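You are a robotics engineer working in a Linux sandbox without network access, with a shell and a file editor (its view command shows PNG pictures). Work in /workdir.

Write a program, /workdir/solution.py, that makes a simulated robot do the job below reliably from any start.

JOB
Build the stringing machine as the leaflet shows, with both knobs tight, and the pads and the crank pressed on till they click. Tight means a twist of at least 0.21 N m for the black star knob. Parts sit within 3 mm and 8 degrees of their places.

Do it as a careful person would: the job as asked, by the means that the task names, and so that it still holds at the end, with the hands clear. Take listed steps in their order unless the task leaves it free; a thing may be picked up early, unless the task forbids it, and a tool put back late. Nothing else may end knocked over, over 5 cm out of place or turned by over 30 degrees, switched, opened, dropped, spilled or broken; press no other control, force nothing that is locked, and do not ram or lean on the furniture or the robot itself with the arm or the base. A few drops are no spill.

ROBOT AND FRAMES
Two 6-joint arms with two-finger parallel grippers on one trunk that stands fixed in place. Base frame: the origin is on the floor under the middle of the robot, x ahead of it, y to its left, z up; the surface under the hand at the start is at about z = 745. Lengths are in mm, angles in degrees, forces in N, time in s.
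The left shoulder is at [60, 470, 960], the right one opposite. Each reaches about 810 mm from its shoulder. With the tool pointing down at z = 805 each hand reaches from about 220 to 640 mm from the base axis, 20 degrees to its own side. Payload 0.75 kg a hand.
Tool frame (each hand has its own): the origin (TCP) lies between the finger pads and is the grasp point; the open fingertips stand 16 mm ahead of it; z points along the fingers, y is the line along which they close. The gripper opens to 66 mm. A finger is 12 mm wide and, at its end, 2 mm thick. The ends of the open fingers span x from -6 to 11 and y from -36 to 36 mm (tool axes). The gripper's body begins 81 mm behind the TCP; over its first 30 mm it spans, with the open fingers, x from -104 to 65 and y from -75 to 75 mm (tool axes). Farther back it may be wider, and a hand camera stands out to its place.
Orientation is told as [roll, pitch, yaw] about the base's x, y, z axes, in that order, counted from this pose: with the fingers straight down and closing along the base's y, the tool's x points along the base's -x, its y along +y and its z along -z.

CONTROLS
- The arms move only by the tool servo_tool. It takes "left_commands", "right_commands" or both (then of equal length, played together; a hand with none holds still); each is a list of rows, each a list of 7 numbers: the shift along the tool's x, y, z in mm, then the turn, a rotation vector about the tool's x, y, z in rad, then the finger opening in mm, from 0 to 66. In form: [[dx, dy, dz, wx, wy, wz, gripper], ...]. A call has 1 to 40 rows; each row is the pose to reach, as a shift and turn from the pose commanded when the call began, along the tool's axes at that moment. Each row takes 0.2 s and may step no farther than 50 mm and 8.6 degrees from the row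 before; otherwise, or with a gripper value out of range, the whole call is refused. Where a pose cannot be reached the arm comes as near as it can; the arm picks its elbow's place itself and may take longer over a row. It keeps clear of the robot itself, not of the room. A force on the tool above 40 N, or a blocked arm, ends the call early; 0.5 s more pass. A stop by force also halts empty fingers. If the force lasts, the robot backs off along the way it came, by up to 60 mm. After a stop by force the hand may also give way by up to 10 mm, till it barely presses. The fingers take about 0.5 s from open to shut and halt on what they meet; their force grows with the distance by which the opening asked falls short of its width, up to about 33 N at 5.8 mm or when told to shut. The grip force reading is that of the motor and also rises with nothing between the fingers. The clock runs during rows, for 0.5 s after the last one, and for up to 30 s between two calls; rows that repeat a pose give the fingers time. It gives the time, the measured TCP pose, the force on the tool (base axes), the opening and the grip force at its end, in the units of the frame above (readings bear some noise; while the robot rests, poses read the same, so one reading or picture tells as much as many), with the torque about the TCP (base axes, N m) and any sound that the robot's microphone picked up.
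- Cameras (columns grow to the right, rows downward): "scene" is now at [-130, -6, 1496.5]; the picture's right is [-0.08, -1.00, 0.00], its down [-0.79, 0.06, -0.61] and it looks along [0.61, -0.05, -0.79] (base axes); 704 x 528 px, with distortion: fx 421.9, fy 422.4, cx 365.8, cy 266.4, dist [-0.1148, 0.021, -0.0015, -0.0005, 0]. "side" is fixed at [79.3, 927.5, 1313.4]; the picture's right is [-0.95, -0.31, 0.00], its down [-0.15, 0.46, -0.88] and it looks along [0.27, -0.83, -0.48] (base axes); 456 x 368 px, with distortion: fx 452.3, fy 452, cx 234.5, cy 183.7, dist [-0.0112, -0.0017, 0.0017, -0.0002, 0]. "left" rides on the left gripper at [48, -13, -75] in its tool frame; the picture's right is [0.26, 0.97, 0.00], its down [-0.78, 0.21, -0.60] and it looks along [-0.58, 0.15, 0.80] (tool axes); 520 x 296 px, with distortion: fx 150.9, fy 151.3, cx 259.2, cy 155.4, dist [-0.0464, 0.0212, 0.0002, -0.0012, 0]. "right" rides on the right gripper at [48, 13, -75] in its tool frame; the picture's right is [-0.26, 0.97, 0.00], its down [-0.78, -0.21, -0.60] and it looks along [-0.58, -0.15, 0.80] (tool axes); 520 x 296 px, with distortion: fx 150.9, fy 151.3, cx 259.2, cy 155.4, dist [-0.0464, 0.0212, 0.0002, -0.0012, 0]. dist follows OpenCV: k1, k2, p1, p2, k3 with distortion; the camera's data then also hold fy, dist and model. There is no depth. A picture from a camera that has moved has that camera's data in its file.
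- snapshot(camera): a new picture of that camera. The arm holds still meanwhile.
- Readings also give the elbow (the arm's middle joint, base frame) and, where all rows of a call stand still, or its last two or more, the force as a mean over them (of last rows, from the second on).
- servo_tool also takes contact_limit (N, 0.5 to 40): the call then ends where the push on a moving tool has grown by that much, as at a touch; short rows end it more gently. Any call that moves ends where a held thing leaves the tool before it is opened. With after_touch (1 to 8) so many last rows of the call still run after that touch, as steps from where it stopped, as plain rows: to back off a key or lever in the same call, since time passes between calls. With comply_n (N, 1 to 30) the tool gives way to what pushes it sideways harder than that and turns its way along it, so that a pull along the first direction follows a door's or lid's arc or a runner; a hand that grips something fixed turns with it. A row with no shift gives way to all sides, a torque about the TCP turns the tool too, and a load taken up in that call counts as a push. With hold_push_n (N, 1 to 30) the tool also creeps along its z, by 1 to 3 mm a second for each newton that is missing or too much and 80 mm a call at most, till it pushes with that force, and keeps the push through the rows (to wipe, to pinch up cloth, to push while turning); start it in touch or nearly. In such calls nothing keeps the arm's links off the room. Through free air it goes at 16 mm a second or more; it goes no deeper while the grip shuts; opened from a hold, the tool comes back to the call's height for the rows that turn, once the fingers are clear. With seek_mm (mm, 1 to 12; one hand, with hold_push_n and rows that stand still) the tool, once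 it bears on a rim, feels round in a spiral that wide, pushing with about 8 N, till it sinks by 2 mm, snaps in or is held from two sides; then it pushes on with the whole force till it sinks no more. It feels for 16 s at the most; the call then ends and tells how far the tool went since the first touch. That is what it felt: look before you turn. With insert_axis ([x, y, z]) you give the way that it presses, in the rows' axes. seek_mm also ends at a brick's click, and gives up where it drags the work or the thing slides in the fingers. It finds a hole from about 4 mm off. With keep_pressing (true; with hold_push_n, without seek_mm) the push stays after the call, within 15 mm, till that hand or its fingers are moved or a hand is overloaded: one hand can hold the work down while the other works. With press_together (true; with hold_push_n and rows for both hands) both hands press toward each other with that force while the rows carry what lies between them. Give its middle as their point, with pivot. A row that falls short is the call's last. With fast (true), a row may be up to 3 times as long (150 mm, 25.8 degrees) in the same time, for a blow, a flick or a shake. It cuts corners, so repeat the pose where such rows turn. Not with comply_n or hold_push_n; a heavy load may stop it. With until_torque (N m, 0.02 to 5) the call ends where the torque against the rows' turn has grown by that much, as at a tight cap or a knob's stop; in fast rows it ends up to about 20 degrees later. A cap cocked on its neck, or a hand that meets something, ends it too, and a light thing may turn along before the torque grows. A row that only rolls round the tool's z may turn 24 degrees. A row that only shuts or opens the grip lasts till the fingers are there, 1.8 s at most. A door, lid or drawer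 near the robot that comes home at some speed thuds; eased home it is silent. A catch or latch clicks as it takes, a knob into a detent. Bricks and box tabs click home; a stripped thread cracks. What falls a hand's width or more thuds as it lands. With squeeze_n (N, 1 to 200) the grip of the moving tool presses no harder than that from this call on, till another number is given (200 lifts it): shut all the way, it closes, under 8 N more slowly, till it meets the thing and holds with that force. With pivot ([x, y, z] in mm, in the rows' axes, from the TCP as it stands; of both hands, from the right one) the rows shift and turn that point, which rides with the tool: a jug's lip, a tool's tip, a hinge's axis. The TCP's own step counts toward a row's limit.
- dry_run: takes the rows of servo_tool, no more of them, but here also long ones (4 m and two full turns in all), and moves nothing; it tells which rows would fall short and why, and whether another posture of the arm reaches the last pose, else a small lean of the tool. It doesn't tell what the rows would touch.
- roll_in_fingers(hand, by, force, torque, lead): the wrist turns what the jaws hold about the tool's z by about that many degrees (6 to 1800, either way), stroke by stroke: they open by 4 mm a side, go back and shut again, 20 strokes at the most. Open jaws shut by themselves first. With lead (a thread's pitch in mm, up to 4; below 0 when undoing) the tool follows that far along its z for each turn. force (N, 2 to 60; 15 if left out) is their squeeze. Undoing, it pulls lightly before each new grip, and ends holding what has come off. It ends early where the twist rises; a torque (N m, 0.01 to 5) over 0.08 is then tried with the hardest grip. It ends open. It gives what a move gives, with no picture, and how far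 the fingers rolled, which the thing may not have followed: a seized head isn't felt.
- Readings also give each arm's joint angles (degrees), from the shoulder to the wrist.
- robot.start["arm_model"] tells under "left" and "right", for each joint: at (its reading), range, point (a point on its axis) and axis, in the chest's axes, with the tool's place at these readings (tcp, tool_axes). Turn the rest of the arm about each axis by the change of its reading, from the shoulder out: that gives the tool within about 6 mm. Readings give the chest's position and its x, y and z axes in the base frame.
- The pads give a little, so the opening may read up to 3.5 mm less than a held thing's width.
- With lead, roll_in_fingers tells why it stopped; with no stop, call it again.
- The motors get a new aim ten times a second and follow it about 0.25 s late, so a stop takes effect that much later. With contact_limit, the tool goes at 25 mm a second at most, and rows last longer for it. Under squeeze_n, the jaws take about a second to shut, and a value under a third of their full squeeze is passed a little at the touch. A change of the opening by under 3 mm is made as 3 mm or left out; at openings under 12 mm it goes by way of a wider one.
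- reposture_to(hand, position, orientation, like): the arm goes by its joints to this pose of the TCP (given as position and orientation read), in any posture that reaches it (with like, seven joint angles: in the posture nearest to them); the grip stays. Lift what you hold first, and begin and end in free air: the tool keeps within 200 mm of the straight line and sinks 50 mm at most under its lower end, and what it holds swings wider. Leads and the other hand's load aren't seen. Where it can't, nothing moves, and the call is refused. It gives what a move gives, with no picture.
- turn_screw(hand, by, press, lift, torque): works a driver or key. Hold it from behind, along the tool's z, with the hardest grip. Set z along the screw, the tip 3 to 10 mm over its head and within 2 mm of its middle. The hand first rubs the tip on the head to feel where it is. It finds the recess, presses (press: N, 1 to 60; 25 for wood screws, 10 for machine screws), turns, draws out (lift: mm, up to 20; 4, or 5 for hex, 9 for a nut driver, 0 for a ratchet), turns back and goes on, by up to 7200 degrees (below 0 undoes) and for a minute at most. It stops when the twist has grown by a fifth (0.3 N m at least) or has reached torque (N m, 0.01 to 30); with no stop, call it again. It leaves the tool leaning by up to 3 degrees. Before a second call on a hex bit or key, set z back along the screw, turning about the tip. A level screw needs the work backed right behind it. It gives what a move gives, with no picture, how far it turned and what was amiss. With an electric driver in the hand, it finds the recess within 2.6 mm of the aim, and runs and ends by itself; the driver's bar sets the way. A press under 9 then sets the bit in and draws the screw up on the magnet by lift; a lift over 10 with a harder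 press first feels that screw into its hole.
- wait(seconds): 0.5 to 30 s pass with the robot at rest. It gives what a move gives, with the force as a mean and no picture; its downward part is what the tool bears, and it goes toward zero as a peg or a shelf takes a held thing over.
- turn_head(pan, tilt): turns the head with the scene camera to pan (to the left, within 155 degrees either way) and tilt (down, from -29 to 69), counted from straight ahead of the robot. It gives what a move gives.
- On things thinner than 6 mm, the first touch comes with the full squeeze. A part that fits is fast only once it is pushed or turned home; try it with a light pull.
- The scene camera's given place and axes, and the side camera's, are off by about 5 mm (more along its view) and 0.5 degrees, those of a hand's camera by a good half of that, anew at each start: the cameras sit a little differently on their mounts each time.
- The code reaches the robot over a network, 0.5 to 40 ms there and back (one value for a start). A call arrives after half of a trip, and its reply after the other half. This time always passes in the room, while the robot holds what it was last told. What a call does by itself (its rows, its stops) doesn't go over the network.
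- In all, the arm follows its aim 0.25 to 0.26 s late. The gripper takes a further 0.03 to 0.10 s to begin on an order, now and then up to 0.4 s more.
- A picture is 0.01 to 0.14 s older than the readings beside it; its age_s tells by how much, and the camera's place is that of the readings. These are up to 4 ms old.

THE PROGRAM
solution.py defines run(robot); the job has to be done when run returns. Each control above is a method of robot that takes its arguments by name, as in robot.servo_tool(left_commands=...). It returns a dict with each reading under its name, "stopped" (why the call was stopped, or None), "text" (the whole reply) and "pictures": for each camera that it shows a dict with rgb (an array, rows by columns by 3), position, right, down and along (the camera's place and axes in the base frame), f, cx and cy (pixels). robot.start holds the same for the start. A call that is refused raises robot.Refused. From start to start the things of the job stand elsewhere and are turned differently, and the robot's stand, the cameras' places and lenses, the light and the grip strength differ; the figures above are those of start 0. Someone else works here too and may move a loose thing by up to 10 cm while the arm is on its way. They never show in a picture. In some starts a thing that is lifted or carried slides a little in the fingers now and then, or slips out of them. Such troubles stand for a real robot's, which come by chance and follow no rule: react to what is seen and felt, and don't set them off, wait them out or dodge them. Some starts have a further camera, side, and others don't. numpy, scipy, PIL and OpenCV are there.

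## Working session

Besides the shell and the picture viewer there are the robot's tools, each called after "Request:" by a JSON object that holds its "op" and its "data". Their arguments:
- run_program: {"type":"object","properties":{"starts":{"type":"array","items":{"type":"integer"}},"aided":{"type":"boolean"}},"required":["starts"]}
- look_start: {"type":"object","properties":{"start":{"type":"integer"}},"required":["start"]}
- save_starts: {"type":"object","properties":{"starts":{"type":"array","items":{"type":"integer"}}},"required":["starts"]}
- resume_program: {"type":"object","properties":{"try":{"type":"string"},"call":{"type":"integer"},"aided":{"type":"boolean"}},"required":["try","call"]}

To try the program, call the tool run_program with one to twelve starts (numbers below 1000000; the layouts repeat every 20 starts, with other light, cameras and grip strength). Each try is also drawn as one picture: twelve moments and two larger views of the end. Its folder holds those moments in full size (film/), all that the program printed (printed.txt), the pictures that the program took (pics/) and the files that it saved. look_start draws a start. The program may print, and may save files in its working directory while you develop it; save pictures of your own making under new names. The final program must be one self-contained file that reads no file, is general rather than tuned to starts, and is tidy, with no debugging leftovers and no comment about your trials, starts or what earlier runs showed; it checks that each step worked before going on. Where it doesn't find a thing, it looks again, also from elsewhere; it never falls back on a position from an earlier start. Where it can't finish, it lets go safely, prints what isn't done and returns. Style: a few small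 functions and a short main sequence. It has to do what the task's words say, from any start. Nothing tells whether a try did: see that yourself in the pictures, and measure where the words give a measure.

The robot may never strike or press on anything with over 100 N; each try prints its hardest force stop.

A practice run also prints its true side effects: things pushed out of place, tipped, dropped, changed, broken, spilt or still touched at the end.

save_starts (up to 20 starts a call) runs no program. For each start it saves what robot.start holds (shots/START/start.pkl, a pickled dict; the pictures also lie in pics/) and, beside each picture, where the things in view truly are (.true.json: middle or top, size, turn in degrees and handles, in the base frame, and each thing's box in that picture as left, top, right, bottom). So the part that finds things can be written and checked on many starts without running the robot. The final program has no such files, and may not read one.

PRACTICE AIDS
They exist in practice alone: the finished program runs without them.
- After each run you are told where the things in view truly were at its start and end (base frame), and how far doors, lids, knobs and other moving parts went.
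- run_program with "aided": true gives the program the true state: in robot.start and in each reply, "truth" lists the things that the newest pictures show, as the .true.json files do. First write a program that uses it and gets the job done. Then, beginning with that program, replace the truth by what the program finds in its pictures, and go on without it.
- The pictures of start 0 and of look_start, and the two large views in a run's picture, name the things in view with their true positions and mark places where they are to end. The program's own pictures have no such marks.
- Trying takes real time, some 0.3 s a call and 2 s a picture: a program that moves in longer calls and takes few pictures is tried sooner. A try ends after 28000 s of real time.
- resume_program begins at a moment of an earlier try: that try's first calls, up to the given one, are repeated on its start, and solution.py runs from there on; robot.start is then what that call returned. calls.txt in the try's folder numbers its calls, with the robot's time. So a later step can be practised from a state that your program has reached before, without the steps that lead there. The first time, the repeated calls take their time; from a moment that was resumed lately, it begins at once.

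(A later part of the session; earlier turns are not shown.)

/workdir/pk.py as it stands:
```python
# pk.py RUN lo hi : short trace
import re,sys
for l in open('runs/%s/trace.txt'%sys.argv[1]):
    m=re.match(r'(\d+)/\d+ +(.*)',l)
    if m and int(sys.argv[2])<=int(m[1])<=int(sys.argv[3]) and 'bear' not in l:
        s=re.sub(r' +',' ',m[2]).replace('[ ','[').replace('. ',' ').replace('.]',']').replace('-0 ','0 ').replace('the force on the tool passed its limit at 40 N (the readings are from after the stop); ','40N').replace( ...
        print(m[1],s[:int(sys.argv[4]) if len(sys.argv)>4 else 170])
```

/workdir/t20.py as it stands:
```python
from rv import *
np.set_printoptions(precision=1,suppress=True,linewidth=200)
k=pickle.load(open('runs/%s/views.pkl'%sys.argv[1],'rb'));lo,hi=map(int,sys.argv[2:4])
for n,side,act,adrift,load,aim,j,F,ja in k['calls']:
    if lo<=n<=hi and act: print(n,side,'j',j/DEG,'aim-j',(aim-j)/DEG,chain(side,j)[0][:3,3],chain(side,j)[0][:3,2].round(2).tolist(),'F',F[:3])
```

View /workdir/v/rv.png

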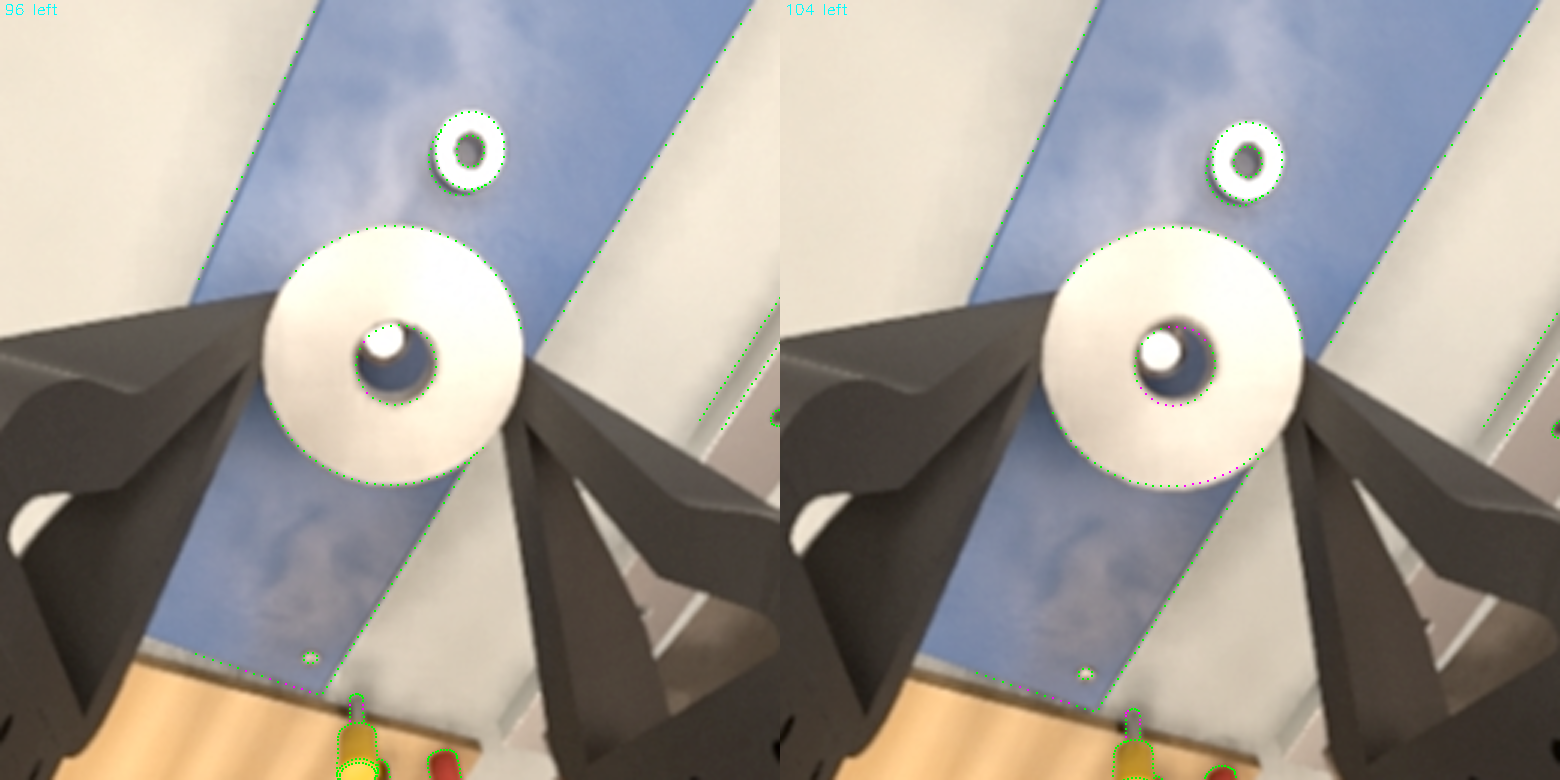

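```bash
cd /workdir && python pk.py 048_start70 255 345 220 | grep -v "every row" | head -30; ls runs/048_start70 runs/048_start70/film; cat src/i_plan.py
```

```text
257 inspect fork 0.50 False [566.6 240.5 764.8] [0.1 0 1 ] T[-3.2 6.9 -0.8] y95 t6
271 take fork left True merit 0.75 lean 4 open 66 gap 55.2 [567.1 240.6 765.2]
273 > stop 11 (left hand): the held thing left the tool; 
274 PRINT trying again: the fork slipped out of the left hand
290 found 5 views [] missing ['fork']
310 found 10 views [] missing ['fork']
339 found 14 views [] missing ['fork']
runs/048_start70:
calls.txt
film
film.png
pics
printed.txt
solution.py
state_100.pkl
state_145.pkl
state_186.pkl
state_219.pkl
state_248.pkl
state_63.pkl
trace.txt
views.pkl

runs/048_start70/film:
00_0s.png
01_51s.png
02_155s.png
03_293s.png
04_469s.png
05_735s.png
06_1148s.png
07_1415s.png
08_1759s.png
09_2166s.png
10_2974s.png
11_3415s.png


# ---------------------------------------------------------------- choosing grips

HAND_CORNERS = np.vstack([carry(body.pose, body.shape.corners) for body in hand_at(np.eye(4), 50)])
HAND_CORNERS = HAND_CORNERS[ConvexHull(HAND_CORNERS).vertices]


def backed_off(tool, by):
    """The tool raised within the plane of its fingers."""
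    return shifted(tool, by * unit(Z - tool[2, 1] * tool[:3, 1]))


def lifting(tool, by):
    """The hand at the tool pose and raised from there."""
    return hand_at(tool, 50) + hand_at(backed_off(tool, by), 50)


def strain(joints, load=0.0):
    """A cost for postures near the joints' ends or with the arm stretched, the more so under a load."""
    spare, bend = leeway(joints), joints[..., 2] / DEG
    cost = np.maximum(0, 1 - spare / 20) ** 2 * 8 + abs(joints[..., 5]) / 3
    return np.where(spare > 0, cost + np.maximum(0, 55 - bend) / 8 + load * np.maximum(0, 78 - bend) / 20, np.inf)


def crowding(hand, other_hand):
    apart = clearance(hand, other_hand, 55)
    return (55 - apart) ** 2 / 200 if apart > 18 else np.inf


class Station:
    """A place for a part in its equally good poses, and the cost of each arm's each grip there.

    The costs first count the arm's posture only; check adds what the things nearby take of the room.
    beside holds the other hand, if that will be near; swings are headings in degrees that will do as well.
    """

    def __init__(self, world, part, at, rise, taking, side=0, beside=(), grips=None, swings=(0,)):
        self.world, self.part, self.taking, self.beside = world, part, taking, beside
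        self.grips = grips or part.kind.grips
        self.poses = np.concatenate([at @ flat(0, 0, 0, swing * DEG) @ part.kind.likes for swing in swings])
        self.tools = self.poses[:, None] @ self.grips.poses
        lean = np.degrees(np.arccos(np.clip(-self.tools[..., 2, 2], -1, 1)))
        lowest = (self.tools[..., 2, :3] @ HAND_CORNERS.T).min(-1) + self.tools[..., 2, 3]
        fair = (lean < 72) & (lowest > TABLE + 0.8) & (abs(self.tools[..., 2, 1]) < 0.6)
        self.costs, self.openings = np.full((2, *lean.shape), np.inf), {}
        for costs, arm in zip(self.costs, world.arms):
            if arm.side * side >= 0:
                low, high = (arm.joints_to(self.tools[fair] + pose(Z * up) - np.eye(4)) for up in (0, rise))
                costs[fair] = np.maximum(strain(low, self.grips.load), strain(high, self.grips.load)) + (lean[fair] / 22) ** 2
                costs += self.grips.load * max(0, arm.reach(at) - 600) / 20
        self.costs += np.repeat(np.sqrt(np.abs(swings)) * 0.7, part.kind.turns)[:, None]

    def check(self, index):
        """Finds the best opening for one arm, pose and grip, and charges for a lack of room."""
        world, tool, best = self.world, self.tools[index[1:]], (np.inf, None)
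        own, others = [Body(self.part.shape, self.poses[index[1]])], [b for b in world.loose if b is not self.part]
        for extra, charge in ((18, 0), (12, 1), (7, 4)) if self.taking else ((9, 0),):
            opening = min(self.grips.widths[index[2]] + extra, OPEN)
            housing, *fingers = hand_at(tool, opening)
            wide = world.room([housing], [self.part], 16)
            flanks = [finger for up in (3, 12, 24) for finger in hand_at(backed_off(tool, up), opening)[1:]]
            beside = world.room(flanks, [self.part], 3.8) if wide > 4 else 0
            if beside > 1.5 and world.room(fingers, [self.part], 1) > 0.6 and clearance(flanks, own, 2) > 1:
                around = clearance(fingers, others, 8)
                best = min(best, (charge + (16 - wide) ** 2 / 20 + (3.8 - beside) * 3 + (8 - around) ** 2 / 8, opening))
            if wide <= 4 or best[0] <= charge + 1:
                break
        barred = best[1] is not None and not all(world.arms[index[0]].may_go(backed_off(tool, up)) for up in (0, 60))
        failures = sum(np.linalg.norm(gap_between(tool, failed) * np.repeat([1, 40], 3)) < 20 for failed in world.failed_grips)
        self.costs[index] += best[0] + crowding(lifting(tool, 50), self.beside) + 60 * barred + 4 * failures ** 2
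        self.openings[index] = best[1]

    def choice(self, arm, grip):
        return arm, int(self.costs[arm, :, grip].argmin()), grip

    def best(self):
        """The cheapest arm, pose and grip."""
        while np.isfinite(self.costs.min()):
            index = tuple(map(int, np.unravel_index(self.costs.argmin(), self.costs.shape)))
            if index in self.openings:
                return index
            self.check(index)
        raise Setback(f"no hand can get at the {self.part.kind.name}")


def free_spots(world, part, near):
    """Level places with room round them: the nearest to the given spot and a few more, spread out."""
    spots = table_spots(world, spacing=25)
    local = carry(inverse(world.base.pose), spots)
    spots = spots[(abs(local[:, :2] - [60, -35]) < [460, 165]).all(1) & (spots[:, 0] > 250)]
    rim = level(circle(min(part.shape.radius, 90) + 12, sides=12), 0)
    spots = np.array([np.r_[spot[:2], world.ground(spot + rim)[0]] for spot in spots if not np.ptp(world.ground(spot + rim))])
    things = np.vstack([carry(b.pose, b.shape.points) for b in world.things([part, *world.boards]) + world.furniture])
    gaps = cKDTree(things[:, :2]).query(spots[:, :2])[0] - part.shape.radius
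    chosen = []
    for k in np.argsort(np.linalg.norm(spots - near, axis=1) / 8 - np.minimum(gaps, 70)):
        if gaps[k] > 12 and len(chosen) < 7 and all(np.linalg.norm(spots[k] - other) > 70 + 15 * len(chosen) for other in chosen):
            chosen.append(spots[k])
    return chosen


def stops_for(world, part, near, **options):
    """Stations where the part can be set down and taken anew."""
    kind, stops = part.kind, []
    for spot, rest in itertools.product(free_spots(world, part, near), kind.rests[kind.name == "pin":]):
        period = 360 // kind.turns if abs(rest[2, 2]) > 0.9 else 360
        for yaw in range(0, period, 30):
            at = shifted(laid(kind.shape, spin(Z * yaw * DEG) @ rest, 0), spot)
            if kind.shape.radius < 90 or world.room([Body(kind.shape, shifted(at, Z * 12))], [part], 10) > 9:
                stops.append(Station(world, part, at, 55, True, **options))
    return stops


def best_chain(source, goal, stops):
    """The cost and the cheapest legs (from, to, arm, grip) that take a part to its goal, set down at stops on the way."""
    costs = source.grips.costs
    least = {station: station.costs.min(1) for station in (source, goal, *stops)}
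    while True:
        ahead = [(least[goal] + costs, None)]
        table = np.array([least[stop] for stop in stops])
        for _ in range(2 if stops else 0):
            onward = table + (table + ahead[-1][0]).min((1, 2), keepdims=True) + 8
            ahead.append((onward.min(0) + costs / 4, onward.argmin(0)))
        totals = [(least[source] + cost).min() for cost, _ in ahead]
        if np.isinf(min(totals)):
            return np.inf, []
        legs, here = [], source
        for cost, via in ahead[int(np.argmin(totals))::-1]:
            arm, grip = np.unravel_index((least[here] + cost).argmin(), cost.shape)
            legs.append((here, goal if via is None else stops[via[arm, grip]], int(arm), int(grip)))
            here = legs[-1][1]
        unchecked = [(station, station.choice(*leg[2:])) for leg in legs for station in leg[:2]
                     if station.choice(*leg[2:]) not in station.openings]
        if not unchecked:
            return min(totals), legs
        station, index = unchecked[0]
        station.check(index)
        least[station] = station.costs.min(1)


def next_leg(world, part, goal):
    """The first leg of the part's way to its goal, and the cost of the whole way."""
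    source = Station(world, part, part.pose, 60, True)
    cost, legs = best_chain(source, goal, [])
    if cost > 18:
        cost, legs = best_chain(source, goal, stops_for(world, part, part.middle()))
    return cost, legs


def drawn_back(tool, by):
    """The tool raised and drawn back along its fingers."""
    return shifted(tool, by * unit(Z - tool[:3, 2]))


def poke_at(world, arm, spot, keep_off=(), without=()):
    """The cost and the tool pose that set the shut fingertips on the spot, well away from the bodies in keep_off."""
    choices, best = [], (np.inf, None)
    for out, aside, roll in itertools.product(range(-6, 67, 6), range(-40, 41, 10), range(-165, 166, 30)):
        axes = hand_axes(arm, spot, out, aside, roll)
        tips = np.array([[x, y, FINGER_TIP] for x in (1, 10.5) for y in (2, -2)]) @ axes.T
        tool = pose(spot - tips[tips[:, 2] < tips[:, 2].min() + 1].mean(0), axes)
        cost = strain(arm.joints_to(np.array([tool, drawn_back(tool, 40)]))).max()
        choices.append((cost + (np.arccos(-axes[2, 2]) / (25 * DEG)) ** 2, tool))
    for cost, tool in sorted(choices, key=lambda choice: choice[0]):
        if cost >= best[0]:
            break
        housing, *fingers = hand_at(shifted(tool, Z * 5), 0)
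        wide = world.room([housing], without, 25)
        if wide > 10 and world.room(fingers, without, 5) > 3.5:
            cost += (25 - wide) ** 2 / 40 + (40 - clearance([housing, *fingers], keep_off, 40)) ** 2 / 200
            best = min(best, (cost, tool), key=lambda choice: choice[0])
    return best


def holding_pose(world, arm, work):
    """Where the arm can hold the bar down so that it doesn't tip while the other hand presses at work, or None."""
    beyond_pin = carry(inverse(world.base.pose), work)[0] > 0
    spots = [(-22, 0, DECK + 26)] if beyond_pin else [(28, 0, DECK + 26), (*BUSH, DECK + 45.7)]
    for spot in carry(world.base.pose, spots):
        tool = poke_at(world, arm, spot, [Body(WORK_ROOM, pose(work))])[1]
        if tool is not None:
            return tool
    return None


class Strokes:
    """A way for a hand to turn a knob clockwise round its stud, through span degrees at a time."""

    STEP, SPARE, OPENING = 6.0, 18.0, 48.0

    def __init__(self, seat, lean, span):
        axes = spin(Y * lean * DEG) @ POINTING_DOWN
        self.seat, self.span = seat, span
        self.grip = pose(-axes @ [PAD_MIDDLE, 0, FINGER_TIP - 9], axes)
        self.grip[2, 3] = 9.5 - (FINGER @ axes[2]).min()

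    def tool(self, angle, height):
        return self.seat @ flat(0, 0, height, -angle * DEG) @ self.grip

    def arc(self, start, end, height):
        count = int(np.ceil(abs(end - start) / self.STEP))
        return np.array([self.tool(angle, height) for angle in np.linspace(start, end, count + 1)])

    def angle(self, tool):
        turn = -yaw_of(inverse(self.seat) @ tool @ inverse(self.grip)) / DEG
        return self.span / 2 + wrapped(turn - self.span / 2, 360)

    def swept(self):
        tools = (*self.arc(0, self.span + self.SPARE, 0)[::3], self.tool(0, 45))
        return [body for tool in tools for body in hand_at(tool, self.OPENING)]


def plan_strokes(world, arm, knob, seat, beside):
    """The best strokes for a knob at its seat that keep clear of the other hand beside it."""
    choices = []
    for span, lean, start in itertools.product((180, 120, 60), range(-48, 49, 8), range(0, 360, 10)):
        strokes = Strokes(seat @ flat(0, 0, 0, start * DEG), lean, span)
        joints = arm.joints_to(np.array([strokes.tool(0, 45), *strokes.arc(0, span + strokes.SPARE, 8)]))
        haste = abs(np.diff(joints[1:], axis=0)).max() / DEG
        if haste < 20:
            choices.append((strain(joints).max() + (lean / 14) ** 2 + 600 / span + 3 * max(haste - 14, 0), strokes))
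    best = (np.inf, None)
    for cost, strokes in sorted(choices, key=lambda choice: choice[0]):
        if cost + 1 >= best[0]:
            break
        if world.room(strokes.swept(), [knob], 3) > 2:
            best = min(best, (cost + crowding(strokes.swept(), beside), strokes), key=lambda choice: choice[0])
    if best[1] is None:
        raise Setback("no way to turn the knob was found")
    return best[1]
```

```bash
cd /workdir && cat src/h_search.py; python t20.py 048_start70 270 275 | cut -c1-200; python rv.py 048_start70 275 339 1 x
```

```text
# ---------------------------------------------------------------- finding loose parts

CELL, BINS = 3.0, 8
FLOORS = (TABLE, TABLE + BOARD, TABLE + DECK)


def paints(view, base):
    """For each pixel, how much it looks like each of the parts' colours."""
    if view.paints is not None:
        return view.paints
    red, green, blue = np.moveaxis((view.smooth + 3) / (table_grey(view, base) + 3), 2, 0)
    light = (red + green + blue) / 3

    def over(value, limit, spread):
        return np.clip((value - limit) / spread + 0.5, 0, 1)

    plain = over(blue / red, 0.68, 0.2) * over(red / blue, 0.75, 0.2) * over(red / green, 0.8, 0.1)
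    view.paints = np.dstack([over(red / green, 1.8, 0.4), over(green / blue, 2.15, 0.5) * over(green / red, 0.62, 0.1),
                             over(green / red, 1.25, 0.2) * over(green / blue, 1.2, 0.2), plain * over(-light, -0.55, 0.15),
                             plain * over(light, 0.55, 0.15), over(red / blue, 1.5, 0.3) * over(green / red, 0.6, 0.1)]).astype(np.float16)
    return view.paints


class Evidence:
    """Colours and level edges in a grid of cells over the table, as a mean over several pictures."""

    def __init__(self, world, views, spots, height):
        self.corner = np.r_[spots[:, :2].min(0) - 60, TABLE]
        xs, ys = (np.arange(self.corner[k], spots[:, k].max() + 60, CELL) for k in (0, 1))
        self.grid = np.stack(np.meshgrid(xs, ys, indexing="ij"), -1)
        self.wanted = cKDTree(spots[:, :2]).query(self.grid)[0] < 50
        sums = np.zeros((int(height / CELL) + 1, len(xs), len(ys), 9), np.float32)
        for view in views:
            layers = np.dstack([paints(view, world.base), view.free_of(world.furniture[:1] + world.built)]).astype(np.float32)
            for k, total in enumerate(sums):
                points = level(self.grid[::4, ::4].reshape(-1, 2) + 1.5 * CELL, TABLE + k * CELL)
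                rays = points - view.pose[:3, 3]
                span = np.linalg.norm(rays, axis=1)
                worth = np.minimum(view.focal[0] / span, 0.7) ** 2 * np.clip(-rays[:, 2] / span * 2 - 0.9, 0, 1)
                coarse = np.c_[view.pixels(points), worth].reshape(*self.grid[::4, ::4].shape[:2], 3).astype(np.float32)
                fine = cv2.resize(coarse, None, fx=4, fy=4)[:len(xs), :len(ys)]
                where = np.ascontiguousarray(fine[..., :2])
                colours = cv2.remap(view.smooth, where, None, cv2.INTER_LINEAR, borderMode=cv2.BORDER_REPLICATE)
                shares = np.dstack([cv2.remap(part, where, None, cv2.INTER_LINEAR) for part in (layers[..., :4], layers[..., 4:])])
                total += np.dstack([shares[..., :6], *self.steps(colours), 1 + 0 * fine[..., 2]]) * (shares[..., 6:] * fine[..., 2:])
        means = np.moveaxis(sums[..., :8] / (sums[..., 8:] + 0.08), -1, 0)
        turns = np.arange(BINS, dtype=np.float32) * 2 * np.pi / BINS
        self.maps = np.array([*means[:6], *(means[6] * np.cos(t) + means[7] * np.sin(t) for t in turns)], np.float32)

    @staticmethod
    def steps(colours):
        """The strength of the edges times the cosine and the sine of twice their heading."""
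        dx, dy = (cv2.Sobel(np.sqrt(colours), cv2.CV_32F, *order) for order in ((0, 1), (1, 0)))
        xx, yy, xy = (cv2.transform(a * b, np.ones((1, 3))) for a, b in ((dx, dx), (dy, dy), (dx, dy)))
        return (yy - xx) / (xx + yy + 12), -2 * xy / (xx + yy + 12)

    def score(self, kind, at):
        """How well the part fits at each cell, set at the given pose from there."""
        shape, turn = kind.shape, at[:3, :3]
        tangents = shape.tangents @ turn.T
        rows = np.flatnonzero(shape.sharp & (abs(tangents[:, 2]) < 0.3) & (np.maximum(shape.n0 @ turn[2], shape.n1 @ turn[2]) > 0.7))
        rows = rows[shape.hides(turn[2] * 1e3, shape.points[rows]) == 0]
        rows = rows[::len(rows) // 70 + 1]
        headings = np.round(np.arctan2(tangents[rows, 1], tangents[rows, 0]) / np.pi * BINS).astype(int) % BINS
        halo = carry(at, kind.halo)
        worth = 0.4 if kind.colour in (PALE, BROWN) else 1.0
        total = np.zeros(self.grid.shape[:2], np.float32)
        for points, channels, weight in ((carry(at, shape.points[rows]), 6 + headings, len(rows) / (len(rows) + 20)),
                                         (carry(at, kind.core), [kind.colour] * 99, worth),
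                                         (halo[halo[:, 2] > 0], [kind.colour] * 99, -worth * (worth == 1))):
            for (i, j, k), channel in zip(np.round(points / CELL).astype(int), channels):
                cut = self.maps[channel, min(k, self.maps.shape[1] - 1), max(i, 0):, max(j, 0):]
                part = total[max(-i, 0):, max(-j, 0):][:len(cut), :cut.shape[1]]
                part += cut[:len(part), :part.shape[1]] * np.float32(weight / len(points))
        return total

    def likely(self, kind, floors, count):
        """For the best few places, the best pose in each way of lying."""
        tries = []
        for rest in kind.rests:
            period = 360 / kind.turns if abs(rest[2, 2]) > 0.9 else 360
            yaws = np.arange(0, period, min(20, 330 / kind.shape.radius) if period > 15 else period)
            poses = [laid(kind.shape, spin(Z * yaw * DEG) @ rest, floor - TABLE) for yaw in yaws for floor in floors]
            scores = np.array([self.score(kind, at) for at in poses])
            tries.append((scores.max(0), scores.argmax(0), poses))
        best, places = np.where(self.wanted, np.max([t[0] for t in tries], 0), -9), []
        for _ in range(count):
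            apart = np.linalg.norm(self.grid - self.grid[np.unravel_index(best.argmax(), best.shape)], axis=2)
            cells = [np.unravel_index(np.where(apart < 12, scores, -9).argmax(), apart.shape) for scores, _, _ in tries]
            places += [shifted(poses[which[cell]], np.r_[self.grid[cell], TABLE])
                       for cell, (scores, which, poses) in zip(cells, tries) if scores[cell] > max(0.75 * best.max(), 0.4)]
            best[apart < max(16, 0.5 * kind.shape.radius)] = -9
        return places

    def rule_out(self, part):
        """Nothing else lies where this part does."""
        points = carry(part.pose, part.shape.points)[:, :2]
        self.wanted &= cKDTree(points).query(self.grid, distance_upper_bound=9)[0] > 8


def laid(shape, axes, floor):
    """The pose with these axes that has the shape's middle over the origin and its lowest point on the floor."""
    return pose(np.r_[-(axes @ shape.middle)[:2], floor - (shape.corners @ axes[2]).min()], axes)


def leanings(world, shape, at):
    """The pose set down on what is under it: as it is and, across an edge, also tipped toward the lower side."""
    middle, ways = carry(at, shape.middle), level(circle(1), 0)
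    heights = world.ground(middle + ways * min(shape.radius, 50))
    downhill = unit((heights.mean() - heights) @ ways)
    poses = []
    for tilt in (0, 8, 18) if np.ptp(heights) else (0,):
        turned = pose(middle) @ pose(axes=spin(np.cross(Z, downhill) * tilt * DEG)) @ pose(-middle) @ at
        points = carry(turned, shape.points)
        poses.append(shifted(turned, Z * (world.ground(points) - points[:, 2]).max()))
    return poses + [at] if abs(poses[0][2, 3] - at[2, 3]) > 3 else poses


def bore_on_top(pad, views, blockers):
    """Above zero if the pictures show the dark bore in the pad's top end rather than in its foot."""
    votes = 0.0
    for view, (height, sign) in itertools.product(views, ((0, -1), (20, 1))):
        points = carry(pad.pose, level(np.r_[circle(1.5, sides=8), circle(6.2, sides=8)], height))
        sight, pixels = view.pose[:3, 3] - points[0], view.pixels(points)
        if view.inside(pixels).all() and view.unhidden(points, blockers + view.blockers).all():
            middle, rim = np.median(view.colours(pixels)[:, 0].reshape(2, 8), axis=1)
            votes += sign * (0.78 - middle / (rim + 1)) * max(sign * pad.pose[:3, 2] @ unit(sight) - 0.3, 0) / (sight @ sight)
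    return votes


def refit(world, part, views):
    """Fits a loose part to several pictures, lays it exactly level if it nearly is, and notes its merit."""
    kind, blockers = part.kind, world.things([part]) + world.furniture[:1]
    part.guess, part.sure = part.pose, sureness([6, 6, 4], [10, 10, 15])
    fit(views, [part], blockers, (5, 3, 2, 1.5), still=True)
    if (kind.reversible and part.pose[2, 2] < 0) or (kind.name == "pad" and bore_on_top(part, views, blockers) > 0):
        part.pose = part.pose @ pose(2 * part.shape.middle, ON_HEAD)
    axes = part.pose[:3, :3]
    up = max((like[:3, :3] @ rest[2] for rest in kind.rests for like in kind.likes), key=lambda up: up @ axes[2])
    floor = min(FLOORS, key=lambda z: abs(z - carry(part.pose, part.shape.corners)[:, 2].min()))
    even = shifted(laid(part.shape, spin(np.cross(axes @ up, Z)) @ axes, floor), part.middle() * [1, 1, 0])
    part.even = abs(carry(even - part.pose, part.shape.corners)[:, 2]).max() < 2.6 + part.shape.radius / 80
    if part.even:
        part.pose = part.guess = even
        part.sure = sureness([4, 4, 0.05], [0.05, 0.05, 10])
        fit(views, [part], blockers, (2, 1.5), still=True)
    part.sure, part.merit = None, merit(world, part, views)
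    part.pose = shifted(part.pose, Z * max(0, TABLE - carry(part.pose, part.shape.corners)[:, 2].min()))
    return part


def merit(world, part, views):
    """How well the pictures bear the part out, in its edges and its colour; 0 to 1."""
    blockers = world.things([part]) + world.furniture[:1]
    borne, shown = agreement(views, [part], blockers)
    core, shares = carry(part.pose, part.kind.core), [0.5]
    for view in views:
        pixels = view.pixels(core)
        column, row = pixels[view.inside(pixels) & view.unhidden(core, blockers + view.blockers)].round().astype(int).T
        shares += list(paints(view, world.base)[row, column, part.kind.colour].astype(float))
    return borne / (shown + 3) * min(1, 0.4 + np.mean(shares))


def improved(world, part, views):
    """The part refitted, also turned by quarters about its thickest piece or slid along its length if that fits better."""
    best, centre = refit(world, Part(part.kind, part.pose), views), pose(part.kind.core.mean(0))
    changes = [centre @ pose(axes=spin(turn * 90 * DEG)) @ inverse(centre) for turn in (X, -X, Y, -Y, 2 * X, 2 * Y, Z / 3)
               if len(part.kind.rests) > 1] + [pose(X * by) for by in (-30, -20, -10, 10, 20, 30) if part.shape is BAR]
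    for _ in range(2):
        start = best
        for change in changes:
            best = max(best, refit(world, Part(part.kind, start.pose @ change), views), key=lambda p: p.merit)
        if best.merit < start.merit + 0.03:
            break
    return best


def best_views(views, spot, count=6):
    views = [view for view in views if view.inside(view.pixels(spot[None]), 8)[0] and view.unhidden(spot[None], view.blockers)[0]]
    return sorted(views, key=lambda view: np.sum((view.pose[:3, 3] - spot) ** 2) ** 1.5
                  / view.focal[0] ** 2 / max(view.pose[2, 3] - spot[2], 1))[:count]


def has_room(world, part):
    core = carry(part.pose, part.kind.core)
    return all(other.shape.distance(carry(inverse(other.pose), core), 0) > -1.5 for other in world.things())


def find_parts(world, views, spots, floors=FLOORS[:2]):
    """Adds to the loose parts those that are missing and that the views show near the spots."""
    evidence = Evidence(world, views, spots, max(floors) - TABLE + 48)
    for part in world.loose:
        evidence.rule_out(part)
    for kind in filter(world.lacking, KINDS.values()):
        found = []
        for at in evidence.likely(kind, floors, world.lacking(kind) + 2):
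            seen = best_views(views, carry(at, kind.shape.middle))
            found += [refit(world, Part(kind, start), seen) for start in leanings(world, kind.shape, at) if seen]
        for part in sorted(found, key=lambda p: -p.merit):
            if world.lacking(kind) and part.merit > 0.3 and has_room(world, part):
                part = part if part.plain() else improved(world, part, best_views(views, part.middle()))
                if part.merit > 0.42 and has_room(world, part):
                    world.loose.append(part)
                    evidence.rule_out(part)
270 1 j [  29.2   53.5   60.2   -6.4   60.3 -149.7] aim-j [ 0.1 -0.5  0.   0.  -0.3  0. ] [569.5 207.2 772.1] [0.14, 0.03, -0.99] F [-0.1 -0.5  5.1]
271 1 j [  29.2   48.7   59.    -6.1   66.8 -150.3] aim-j [ 0.2 -2.3 -1.4  0.2  0.2 -0.3] [567.5 209.1 824.3] [0.13, 0.04, -0.99] F [ 2.3 -0.7 -6.2]
272 1 j [ 37.5  36.5  61.1   2.3  85.5 -11.4] aim-j [ 0.3 -2.  -0.4  0.2  0.1  0.4] [462.1 151.1 926.7] [-0.07, 0.0, -1.0] F [14.3 -8.9 -2.4]
274 -1 j [42.2 49.3 58.8 13.7 70.3 33.7] aim-j [ 0.   1.4  0.6 -0.6  0.4  0. ] [443.8 -61.1 822.5] [-0.12, 0.19, -0.97] F [ 1.2  1.3 19.3]
274 1 j [39.9 36.3 61.4  4.7 88.  27.8] aim-j [ 0.  -1.3 -0.5  0.   0.   0. ] [435.8 134.5 928.3] [-0.13, -0.0, -0.99] F [-7.2  5.7 -1.5]
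275 -1 j [42.3 48.7 58.3 13.8 71.8 34.2] aim-j [ 0.2 -2.5 -1.1 -0.1  0.1  0.2] [442.  -61.1 831.1] [-0.13, 0.19, -0.97] F [ 0.4  0.1 -6. ]
```

View /workdir/runs/048_start70/film/11_3415s.png

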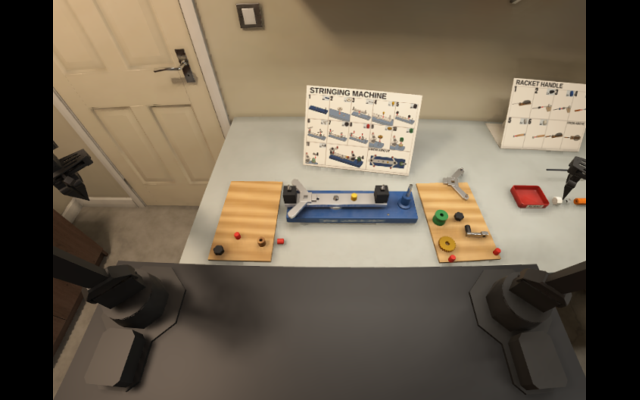

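```bash
cd /workdir && for d in runs/0[234]*_start*; do if [ -f $d/trace.txt ]; then grep -A12 "slipped out" $d/trace.txt | grep -E "slipped|found .*\[\(|inspect" | head -6 | sed "s|^|${d#runs/} |" | sed -E 's/ +/ /g; s/PRINT trying again: //' | cut -c1-150; fi; done | head -70; ls -d runs/0[234]*_start* | wc -l
```

```text
036_start53 527/1440 the tower slipped out of the right hand
036_start53 543/1473 found 5 views [('tower', 364, -439, 777, 0.87)] missing []
036_start53 570/1544 found 4 views [('tower', 382, -490, 777, 0.74)] missing []
036_start53 612/1664 inspect fork 0.51 False [552.3 272.1 766.6] [0. 0. 1.] T[-5.1 3. -1.6] y110 t0
036_start55 1182/2940 the crank slipped out of the right hand
036_start55 1193/2957 found 5 views [('crank', 424, -387, 765, 0.61)] missing []
036_start55 1199/2975 inspect crank 0.60 False [ 423.6 -386.7 766. ] [ 0.9 -0.4 -0. ] T[ 4.2 3.3 -2. ] y63 t90
036_start55 1223/3038 inspect crank 0.65 True [ 426.7 -349.3 774. ] [-0. -0. 1.] T[ 3.2 2.8 -0. ] y28 t0
036_start58 76/234 the ring slipped out of the left hand
036_start58 89/254 found 6 views [('ring', 442, 262, 760, 0.84)] missing []
039_start47 1341/2734 the crank slipped out of the right hand
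039_start47 1354/2749 found 6 views [('crank', 496, -313, 774, 0.67)] missing []
039_start48 106/279 the bar slipped out of the left hand
039_start48 118/308 found 4 views [('bar', 283, -11, 786, 0.75)] missing []
039_start57 105/302 the bar slipped out of the left hand
039_start57 117/332 found 4 views [('bar', 321, -85, 786, 0.73)] missing []
042_start48 282/709 the fork slipped out of the right hand
042_start48 299/743 found 6 views [('fork', 530, -297, 766, 0.68)] missing []
042_start48 305/762 inspect fork 0.63 True [ 530.4 -296.5 765. ] [-0. -0. 1.] T[-4.1 -0.1 -0. ] y93 t0
042_start58 262/711 the tower slipped out of the right hand
042_start58 277/739 found 5 views [('tower', 432, -475, 777, 0.82)] missing []
042_start58 314/852 inspect fork 0.54 False [641. 391.9 764.1] [ 0.1 -0. 1. ] T[ 4.2 -9.9 -3.1] y-137 t8
046_start44 106/324 the bar slipped out of the right hand
046_start44 125/381 found 6 views [('bar', 454, -165, 785, 0.74)] missing []
046_start44 131/400 inspect bar 0.72 False [ 454.6 -164.6 784.3] [-0. -0. 1.] T[-0.1 -1.4 1.7] y75 t0
048_start65 231/655 the tower slipped out of the right hand
048_start65 249/692 found 6 views [('tower', 404, -566, 776, 0.77)] missing []
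048_start70 274/736 the fork slipped out of the left hand
048_start71 859/2122 the fork slipped out of the left hand
048_start71 878/2167 found 7 views [('fork', 301, 244, 756, 0.69)] missing []
80
```

```bash
cd /workdir && cat runs/048_start71/printed.txt; python pk.py 048_start71 100 720 150 | grep -v "every row" | head -100
```

```text
224 trying again: the bar doesn't go on
412 trying again: the bar doesn't go down
644 trying again: the pin doesn't go on
859 trying again: the fork slipped out of the left hand
1698 the stringing machine is built
calls 1698 robot 4292 s real 2725 s MB 460
105 peck [0.4 0 -0.2]/0 T[0 -9.6 -1 ] y-60 t0 bar 0.0 lean 29 set [-0.3 0.1] end [-0.4 0 ] lv 24 2.0
113 peck [0.5 -0.1 -0.3]/0 T[0.1 -9.5 -0.9] y-60 t2 bar 0.0 lean 29 set [0.6 -0.4] end [1.5 -0.7] lv 25 -1.5
119 peck [0.4 0.2 -1 ]/7 T[-1.6 -8.4 0.3] y-60 t9 bar 0.0 lean 36 set [1.3 -1.7] end [2.1 -2.3] lv 25 0.6
126 peck [0.4 0 -1.1]/7 T[-1.7 -7.9 0.9] y-60 t7 bar 0.0 lean 36 set [2 -0.9] end [1 -0.8] lv 25 -0.9
133 peck [0.4 0.1 -1.1]/7 T[-1 -8.2 0.3] y-60 t6 bar 0.0 lean 36 set [1.1 -1 ] end [0.4 -1.5] lv 26 -0.8
141 peck [0.1 0.7 -1.1]/8 T[-0.7 -7.8 0.6] y-60 t6 bar 0.0 lean 38 set [0.6 -0.7] end [1 -2.3] lv 25 -0.5
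150 peck [-0.1 1 -1.1]/9 T[-1.5 -8.4 0.4] y-60 t6 bar 0.0 lean 39 set [-0.1 -0.6] end [0.2 -1.2] lv 26 -0.9
160 peck [-1.7 3.9 0.5]/13 T[1.2 -11.2 -2 ] y-60 t11 bar 0.0 lean 42 set [1 -0.3] end [2.8 -4.3] lv 27 -0.1
169 peck [-1.8 3.7 0.7]/11 T[1.1 -12.3 -2.1] y-60 t9 bar 0.0 lean 41 set [0.6 -0.5] end [2.5 -5.3] lv 27 -0.0
177 peck [-1.8 3.7 0.8]/11 T[1.4 -11.9 -2 ] y-60 t10 bar 0.0 lean 40 set [1 -0.6] end [2.7 -5.4] lv 27 0.1
184 peck [-1.9 3.9 0.8]/11 T[1.7 -13 -1.9] y-60 t10 bar 0.0 lean 41 set [0.6 -1.1] end [2.5 -5.9] lv 27 -0.2
191 peck [-1.9 4.1 0.9]/11 T[0.9 -12.8 -2.2] y-60 t11 bar 0.0 lean 41 set [1.8 -1.5] end [4.1 -3.8] lv 27 -0.1
200 peck [-1.8 4.1 0.8]/12 T[1.9 -12.8 -1.9] y-60 t10 bar 0.0 lean 41 set [0.3 -1.2] end [3.2 -3.3] lv 27 -0.1
208 peck [-1.8 3.8 0.7]/11 T[1.2 -12.3 -1.9] y-60 t9 bar 0.0 lean 41 set [0.8 -0.3] end [2.8 -4.3] lv 27 -0.1
216 peck [-1.8 3.8 0.5]/12 T[1.3 -11.6 -1.2] y-60 t10 bar 0.0 lean 42 set [1.6 -1.7] end [2.3 -5.8] lv 27 -0.0
223 peck [-1.7 3.7 0.6]/11 T[1.7 -11.8 -1.8] y-60 t10 bar 0.0 lean 41 set [0.9 -1.1] end [1 -5.5] lv 27 0.2
224 PRINT trying again: the bar doesn't go on
233 put [0.5 3 0 ]/10 T[-1.4 -9.9 -1.8] y-104 t4 bar 0.0 [382 76.7 745 ] [0 0 1]
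241 inspect bar 0.65 True [384.3 72.9 786 ] [0 0 1] T[-1.4 -4.4 0 ] y-104 t0
249 take bar left True merit 0.78 lean 29 open 66 gap 47.9 [384.3 73.5 786 ]
256 peck [0.4 0.4 -0.5]/0 T[-0.7 -8.2 -0.8] y-59 t0 bar 0.0 lean 29 set [0.9 -0.3] end [1.4 -1 ] lv 23 2.3
264 peck [-0.5 1.6 -0.2]/2 T[-0.8 -8.9 -0.9] y-60 t5 bar 0.0 lean 31 set [0.2 -0.5] end [1.1 -1.6] lv 25 -0.8
271 peck [-0.2 1.3 -1 ]/7 T[-1 -7.4 0.4] y-60 t8 bar 0.0 lean 36 set [1.8 -1.9] end [1.6 -2.6] lv 25 0.8
278 peck [-0.2 1.2 -1.1]/7 T[-1.1 -7.8 0.1] y-60 t7 bar 0.0 lean 36 set [1.6 -1.1] end [0.8 -2.2] lv 26 -1.1
285 peck [-1.1 2.7 -1 ]/12 T[-1.2 -8.4 -0.1] y-60 t10 bar 0.0 lean 41 set [1.8 -1.5] end [2.2 -5.6] lv 26 0.0
293 peck [-1.1 2.6 -1.2]/12 T[-1.3 -9 1 ] y-60 t6 bar 0.0 lean 41 set [1.3 -0.8] end [2 -3.9] lv 26 -0.0
300 peck [-1.1 2.6 -1.3]/12 T[-1.2 -8.5 -0.3] y-60 t6 bar 0.0 lean 41 set [0.9 -0.7] end [2.8 -3.9] lv 26 -0.1
309 peck [-1 2.6 -1.3]/12 T[-0.1 -7.8 0.7] y-60 t7 bar 0.0 lean 41 set [1.4 -1 ] end [0.4 -1.7] lv 26 -2.0
316 peck [-1.6 3.6 -0.8]/13 T[-1.2 -9 -0.4] y-60 t9 bar 0.0 lean 42 set [1.1 -1.2] end [2.6 -4.3] lv 26 -0.2
324 peck [-1.6 3.4 -0.7]/12 T[0.3 -9.9 -0.5] y-60 t7 bar 0.0 lean 42 set [0.5 -0.3] end [2.2 -5 ] lv 26 -0.2
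331 peck [-1.6 3.6 -0.9]/13 T[0 -9.1 0.6] y-60 t9 bar 0.0 lean 42 set [1.7 -1.2] end [2.8 -5.5] lv 26 -0.0
339 peck [-1.6 3.5 -1 ]/13 T[-0.2 -9.4 -0.3] y-60 t9 bar 0.0 lean 42 set [1.8 -1.7] end [3.3 -4.8] lv 26 -0.1
345 peck [-1.7 3.7 -0.7]/13 T[-0.4 -9.4 -0.5] y-60 t8 bar 0.0 lean 42 set [0.5 -0.4] end [2.8 -5.8] lv 26 4.8
357 peck [-0.3 1.7 -1.8]/10 T[-0.8 -10 -4.2] y-60 t8 bar 0.0 lean 39 set [0.2 0.1] end [2 -0.5] lv 30 -2.5
370 peck [0.2 0 0.4]/1 T[5.2 -17.5 -9 ] y-60 t19 bar 0.0 lean 29 set [-1 0.5] end [-0.2 -2.8] lv 31 -7.5
371 lower False [0.8 -2 12.7 -0.8 -0.5 -0.4] F[-2.8 2.7 9.7]
378 peck [-1.3 2.7 -5.7]/9 T[-1.1 -7.6 0.3] y-60 t13 bar 0.0 lean 39 set [2.9 -2.1] end [3.2 -3.6] lv 18 6.5
392 peck [0.1 0.3 -1.1]/0 T[3.7 -15.9 -6.5] y-60 t18 bar 0.0 lean 30 set [-0.8 0.4] end [1.5 -1.3] lv 28 -6.1
393 lower False [2.5 -0.5 14 -1.1 -0.7 0 ] F[-3.5 4.3 10.6]
402 peck [-1.2 2.6 -6 ]/10 T[-1.6 -7.7 0.3] y-60 t13 bar 0.0 lean 39 set [1.9 -2.7] end [3.4 -3.7] lv 18 6.7
410 peck [-1.1 2.1 0 ]/9 T[1.4 -12.6 -8 ] y-61 t18 bar 0.0 lean 38 set [0.8 -1.5] end [1.1 -0.9] lv 30 -3.9
411 lower False [2.2 -0.1 14.4 -0.7 -0.7 -0.1] F[-7.7 7.7 12.4]
412 PRINT trying again: the bar doesn't go down
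421 put [0.6 0.9 -1 ]/11 T[-1.2 -6.7 -7.2] y-104 t9 bar 0.0 [384.3 73.5 745 ] [0 0 1]
429 inspect bar 0.71 True [387.2 69.6 786 ] [0 0 1] T[-1.3 -3.1 0 ] y-104 t0
436 take bar left True merit 0.76 lean 29 open 66 gap 47.9 [387.8 71.3 786 ]
442 peck [0.6 0.1 -0.6]/0 T[-0.2 -8.1 -0.4] y-59 t0 bar 0.0 lean 29 set [-0.1 0.6] end [0.2 0.7] lv 23 -6.1
443 lower True [0.3 0.8 1.1 0.2 0.1 0.3] F[-1 0.3 1.2]
449 gauge bar -0.1 [0.5 0.1 0 0 0 30.4] m 0.70 T[-0.8 -6.9 0.3] y-59 t0
449 ===== pin
453 gauge bar 0.2 [0.5 -0.2 0 0 0 30.5] m 0.72 T[-0.5 -6.9 0.3] y-59 t0
467 straightened
471 gauge bar -1.6 [-0.1 0.5 0 0 0 1.2] m 0.65 T[-0.2 -7.5 0.3] y-89 t0
482 straightened
486 gauge bar 2.3 [0.2 0.5 0 0 0 0.7] m 0.77 T[-0.2 -7.2 0.3] y-89 t0
500 straightened
504 gauge bar 2.2 [0.3 0.5 0 0 0 1 ] m 0.78 T[-0.2 -7.1 0.3] y-89 t0
514 straightened
522 take pin left True merit 0.56 lean 29 open 38 gap 18.2 [372.4 362.6 775 ]
531 peck [-0.2 0 0.1]/0 T[-0.2 -8.2 -0.4] y-86 t1 bar 1.1 lean 29 set [0.6 -0.5] end [3.7 -0.4] lv 22 -0.1
537 peck [-0.3 -0.1 0.3]/0 T[-1.4 -8 -0.5] y-86 t1 bar 2.9 lean 29 set [0 -0.5] end [1.2 -2.3] lv 22 0.7
545 peck [-0.2 -0.1 0.4]/0 T[-0.7 -8.1 -0.9] y-86 t1 bar 2.9 lean 29 set [0.4 0.4] end [2.3 -1.8] lv 23 -0.2
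552 peck [-0.2 -0.1 0.2]/0 T[-1.2 -8.5 -0.3] y-87 t1 bar 3.4 lean 29 set [0.2 0.3] end [2.1 -0.3] lv 23 -1.6
562 peck [-0.2 -0.1 0.4]/0 T[-0.9 -8.4 -0.6] y-87 t1 bar 3.6 lean 29 set [0.5 -0.4] end [1.7 -3.3] lv 23 -0.6
569 peck [-0.2 -0.1 0.3]/0 T[-0.6 -7.8 -0.6] y-87 t1 bar 3.6 lean 29 set [-0.1 -0.4] end [2.2 -3.4] lv 23 -0.5
577 peck [-0.2 -0.1 0.3]/0 T[-0.9 -7.6 -0.8] y-86 t2 bar 3.7 lean 29 set [-0.4 -0.1] end [2.6 -3.2] lv 23 -0.7
584 peck [-0.2 -0.1 0.3]/0 T[-1.5 -8.1 -1.1] y-87 t1 bar 4.1 lean 30 set [0.1 -0.6] end [2.1 -2.6] lv 23 -0.4
591 peck [-0.3 -0.1 0.2]/0 T[-0.9 -8.1 -0.3] y-87 t1 bar 4.5 lean 30 set [0.5 -0.5] end [2.5 -3.5] lv 23 -0.5
598 peck [-0.2 -0.1 0.1]/0 T[-0.8 -7.4 -3 ] y-87 t2 bar 4.7 lean 30 set [-0.1 0 ] end [1.6 -2 ] lv 23 1.5
605 peck [-0.1 0 -0.3]/0 T[0 -8.4 -1.8] y-87 t1 bar 5.1 lean 30 set [-0.2 -0.2] end [2 -3] lv 23 0.0
612 peck [-0.2 -0.2 0.2]/0 T[-1.2 -7.5 -3.4] y-87 t2 bar 5.6 lean 30 set [0.3 -0.2] end [2.4 -3.2] lv 25 -0.0
620 peck [-0.2 -0.2 0.2]/0 T[-1.1 -8.3 -2.7] y-87 t2 bar 6.0 lean 30 set [-0.3 -0.2] end [1.8 -3 ] lv 25 -0.1
626 peck [-0.1 -0.2 0.5]/0 T[-0.9 -8.2 -2.8] y-87 t2 bar 6.3 lean 30 set [-0.3 0.4] end [1.6 -0.8] lv 24 0.7
636 peck [-0.2 -0.2 0.2]/0 T[-1.3 -7.7 -2.7] y-87 t2 bar 6.3 lean 30 set [0.3 -0.2] end [2.4 -2.7] lv 25 -0.5
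643 peck [-0.2 -0.2 0.1]/0 T[-1.2 -7.4 -2.1] y-86 t2 bar 6.6 lean 30 set [0.7 0.1] end [3.2 -2.2] lv 25 -0.7
644 PRINT trying again: the pin doesn't go on
653 put [0.1 -0.1 0 ]/0 T[3 -4.6 -2.8] y134 t2 bar 1.0 [372.4 362.6 754 ] [0 0 1]
657 gauge bar -0.9 [0 0.6 0 0 0 6.9] m 0.66 T[-1.3 -6.4 0.3] y-83 t0
670 straightened
674 gauge bar 0.2 [0 0.5 0 0 0 0.7] m 0.70 T[-0.2 -6.4 0.3] y-89 t0
685 straightened
689 gauge bar 2.3 [-0.1 0.5 0 0 0 1.1] m 0.78 T[-0.2 -6.5 0.3] y-89 t0
699 straightened
703 gauge bar 2.4 [0.1 0.5 0 0 0 0.6] m 0.77 T[-0.2 -6.3 0.3] y-89 t0
713 straightened
720 inspect pin 0.48 True [374.1 364.2 775 ] [0 0 1] T[1.8 -5.7 0 ] y134 t0
```

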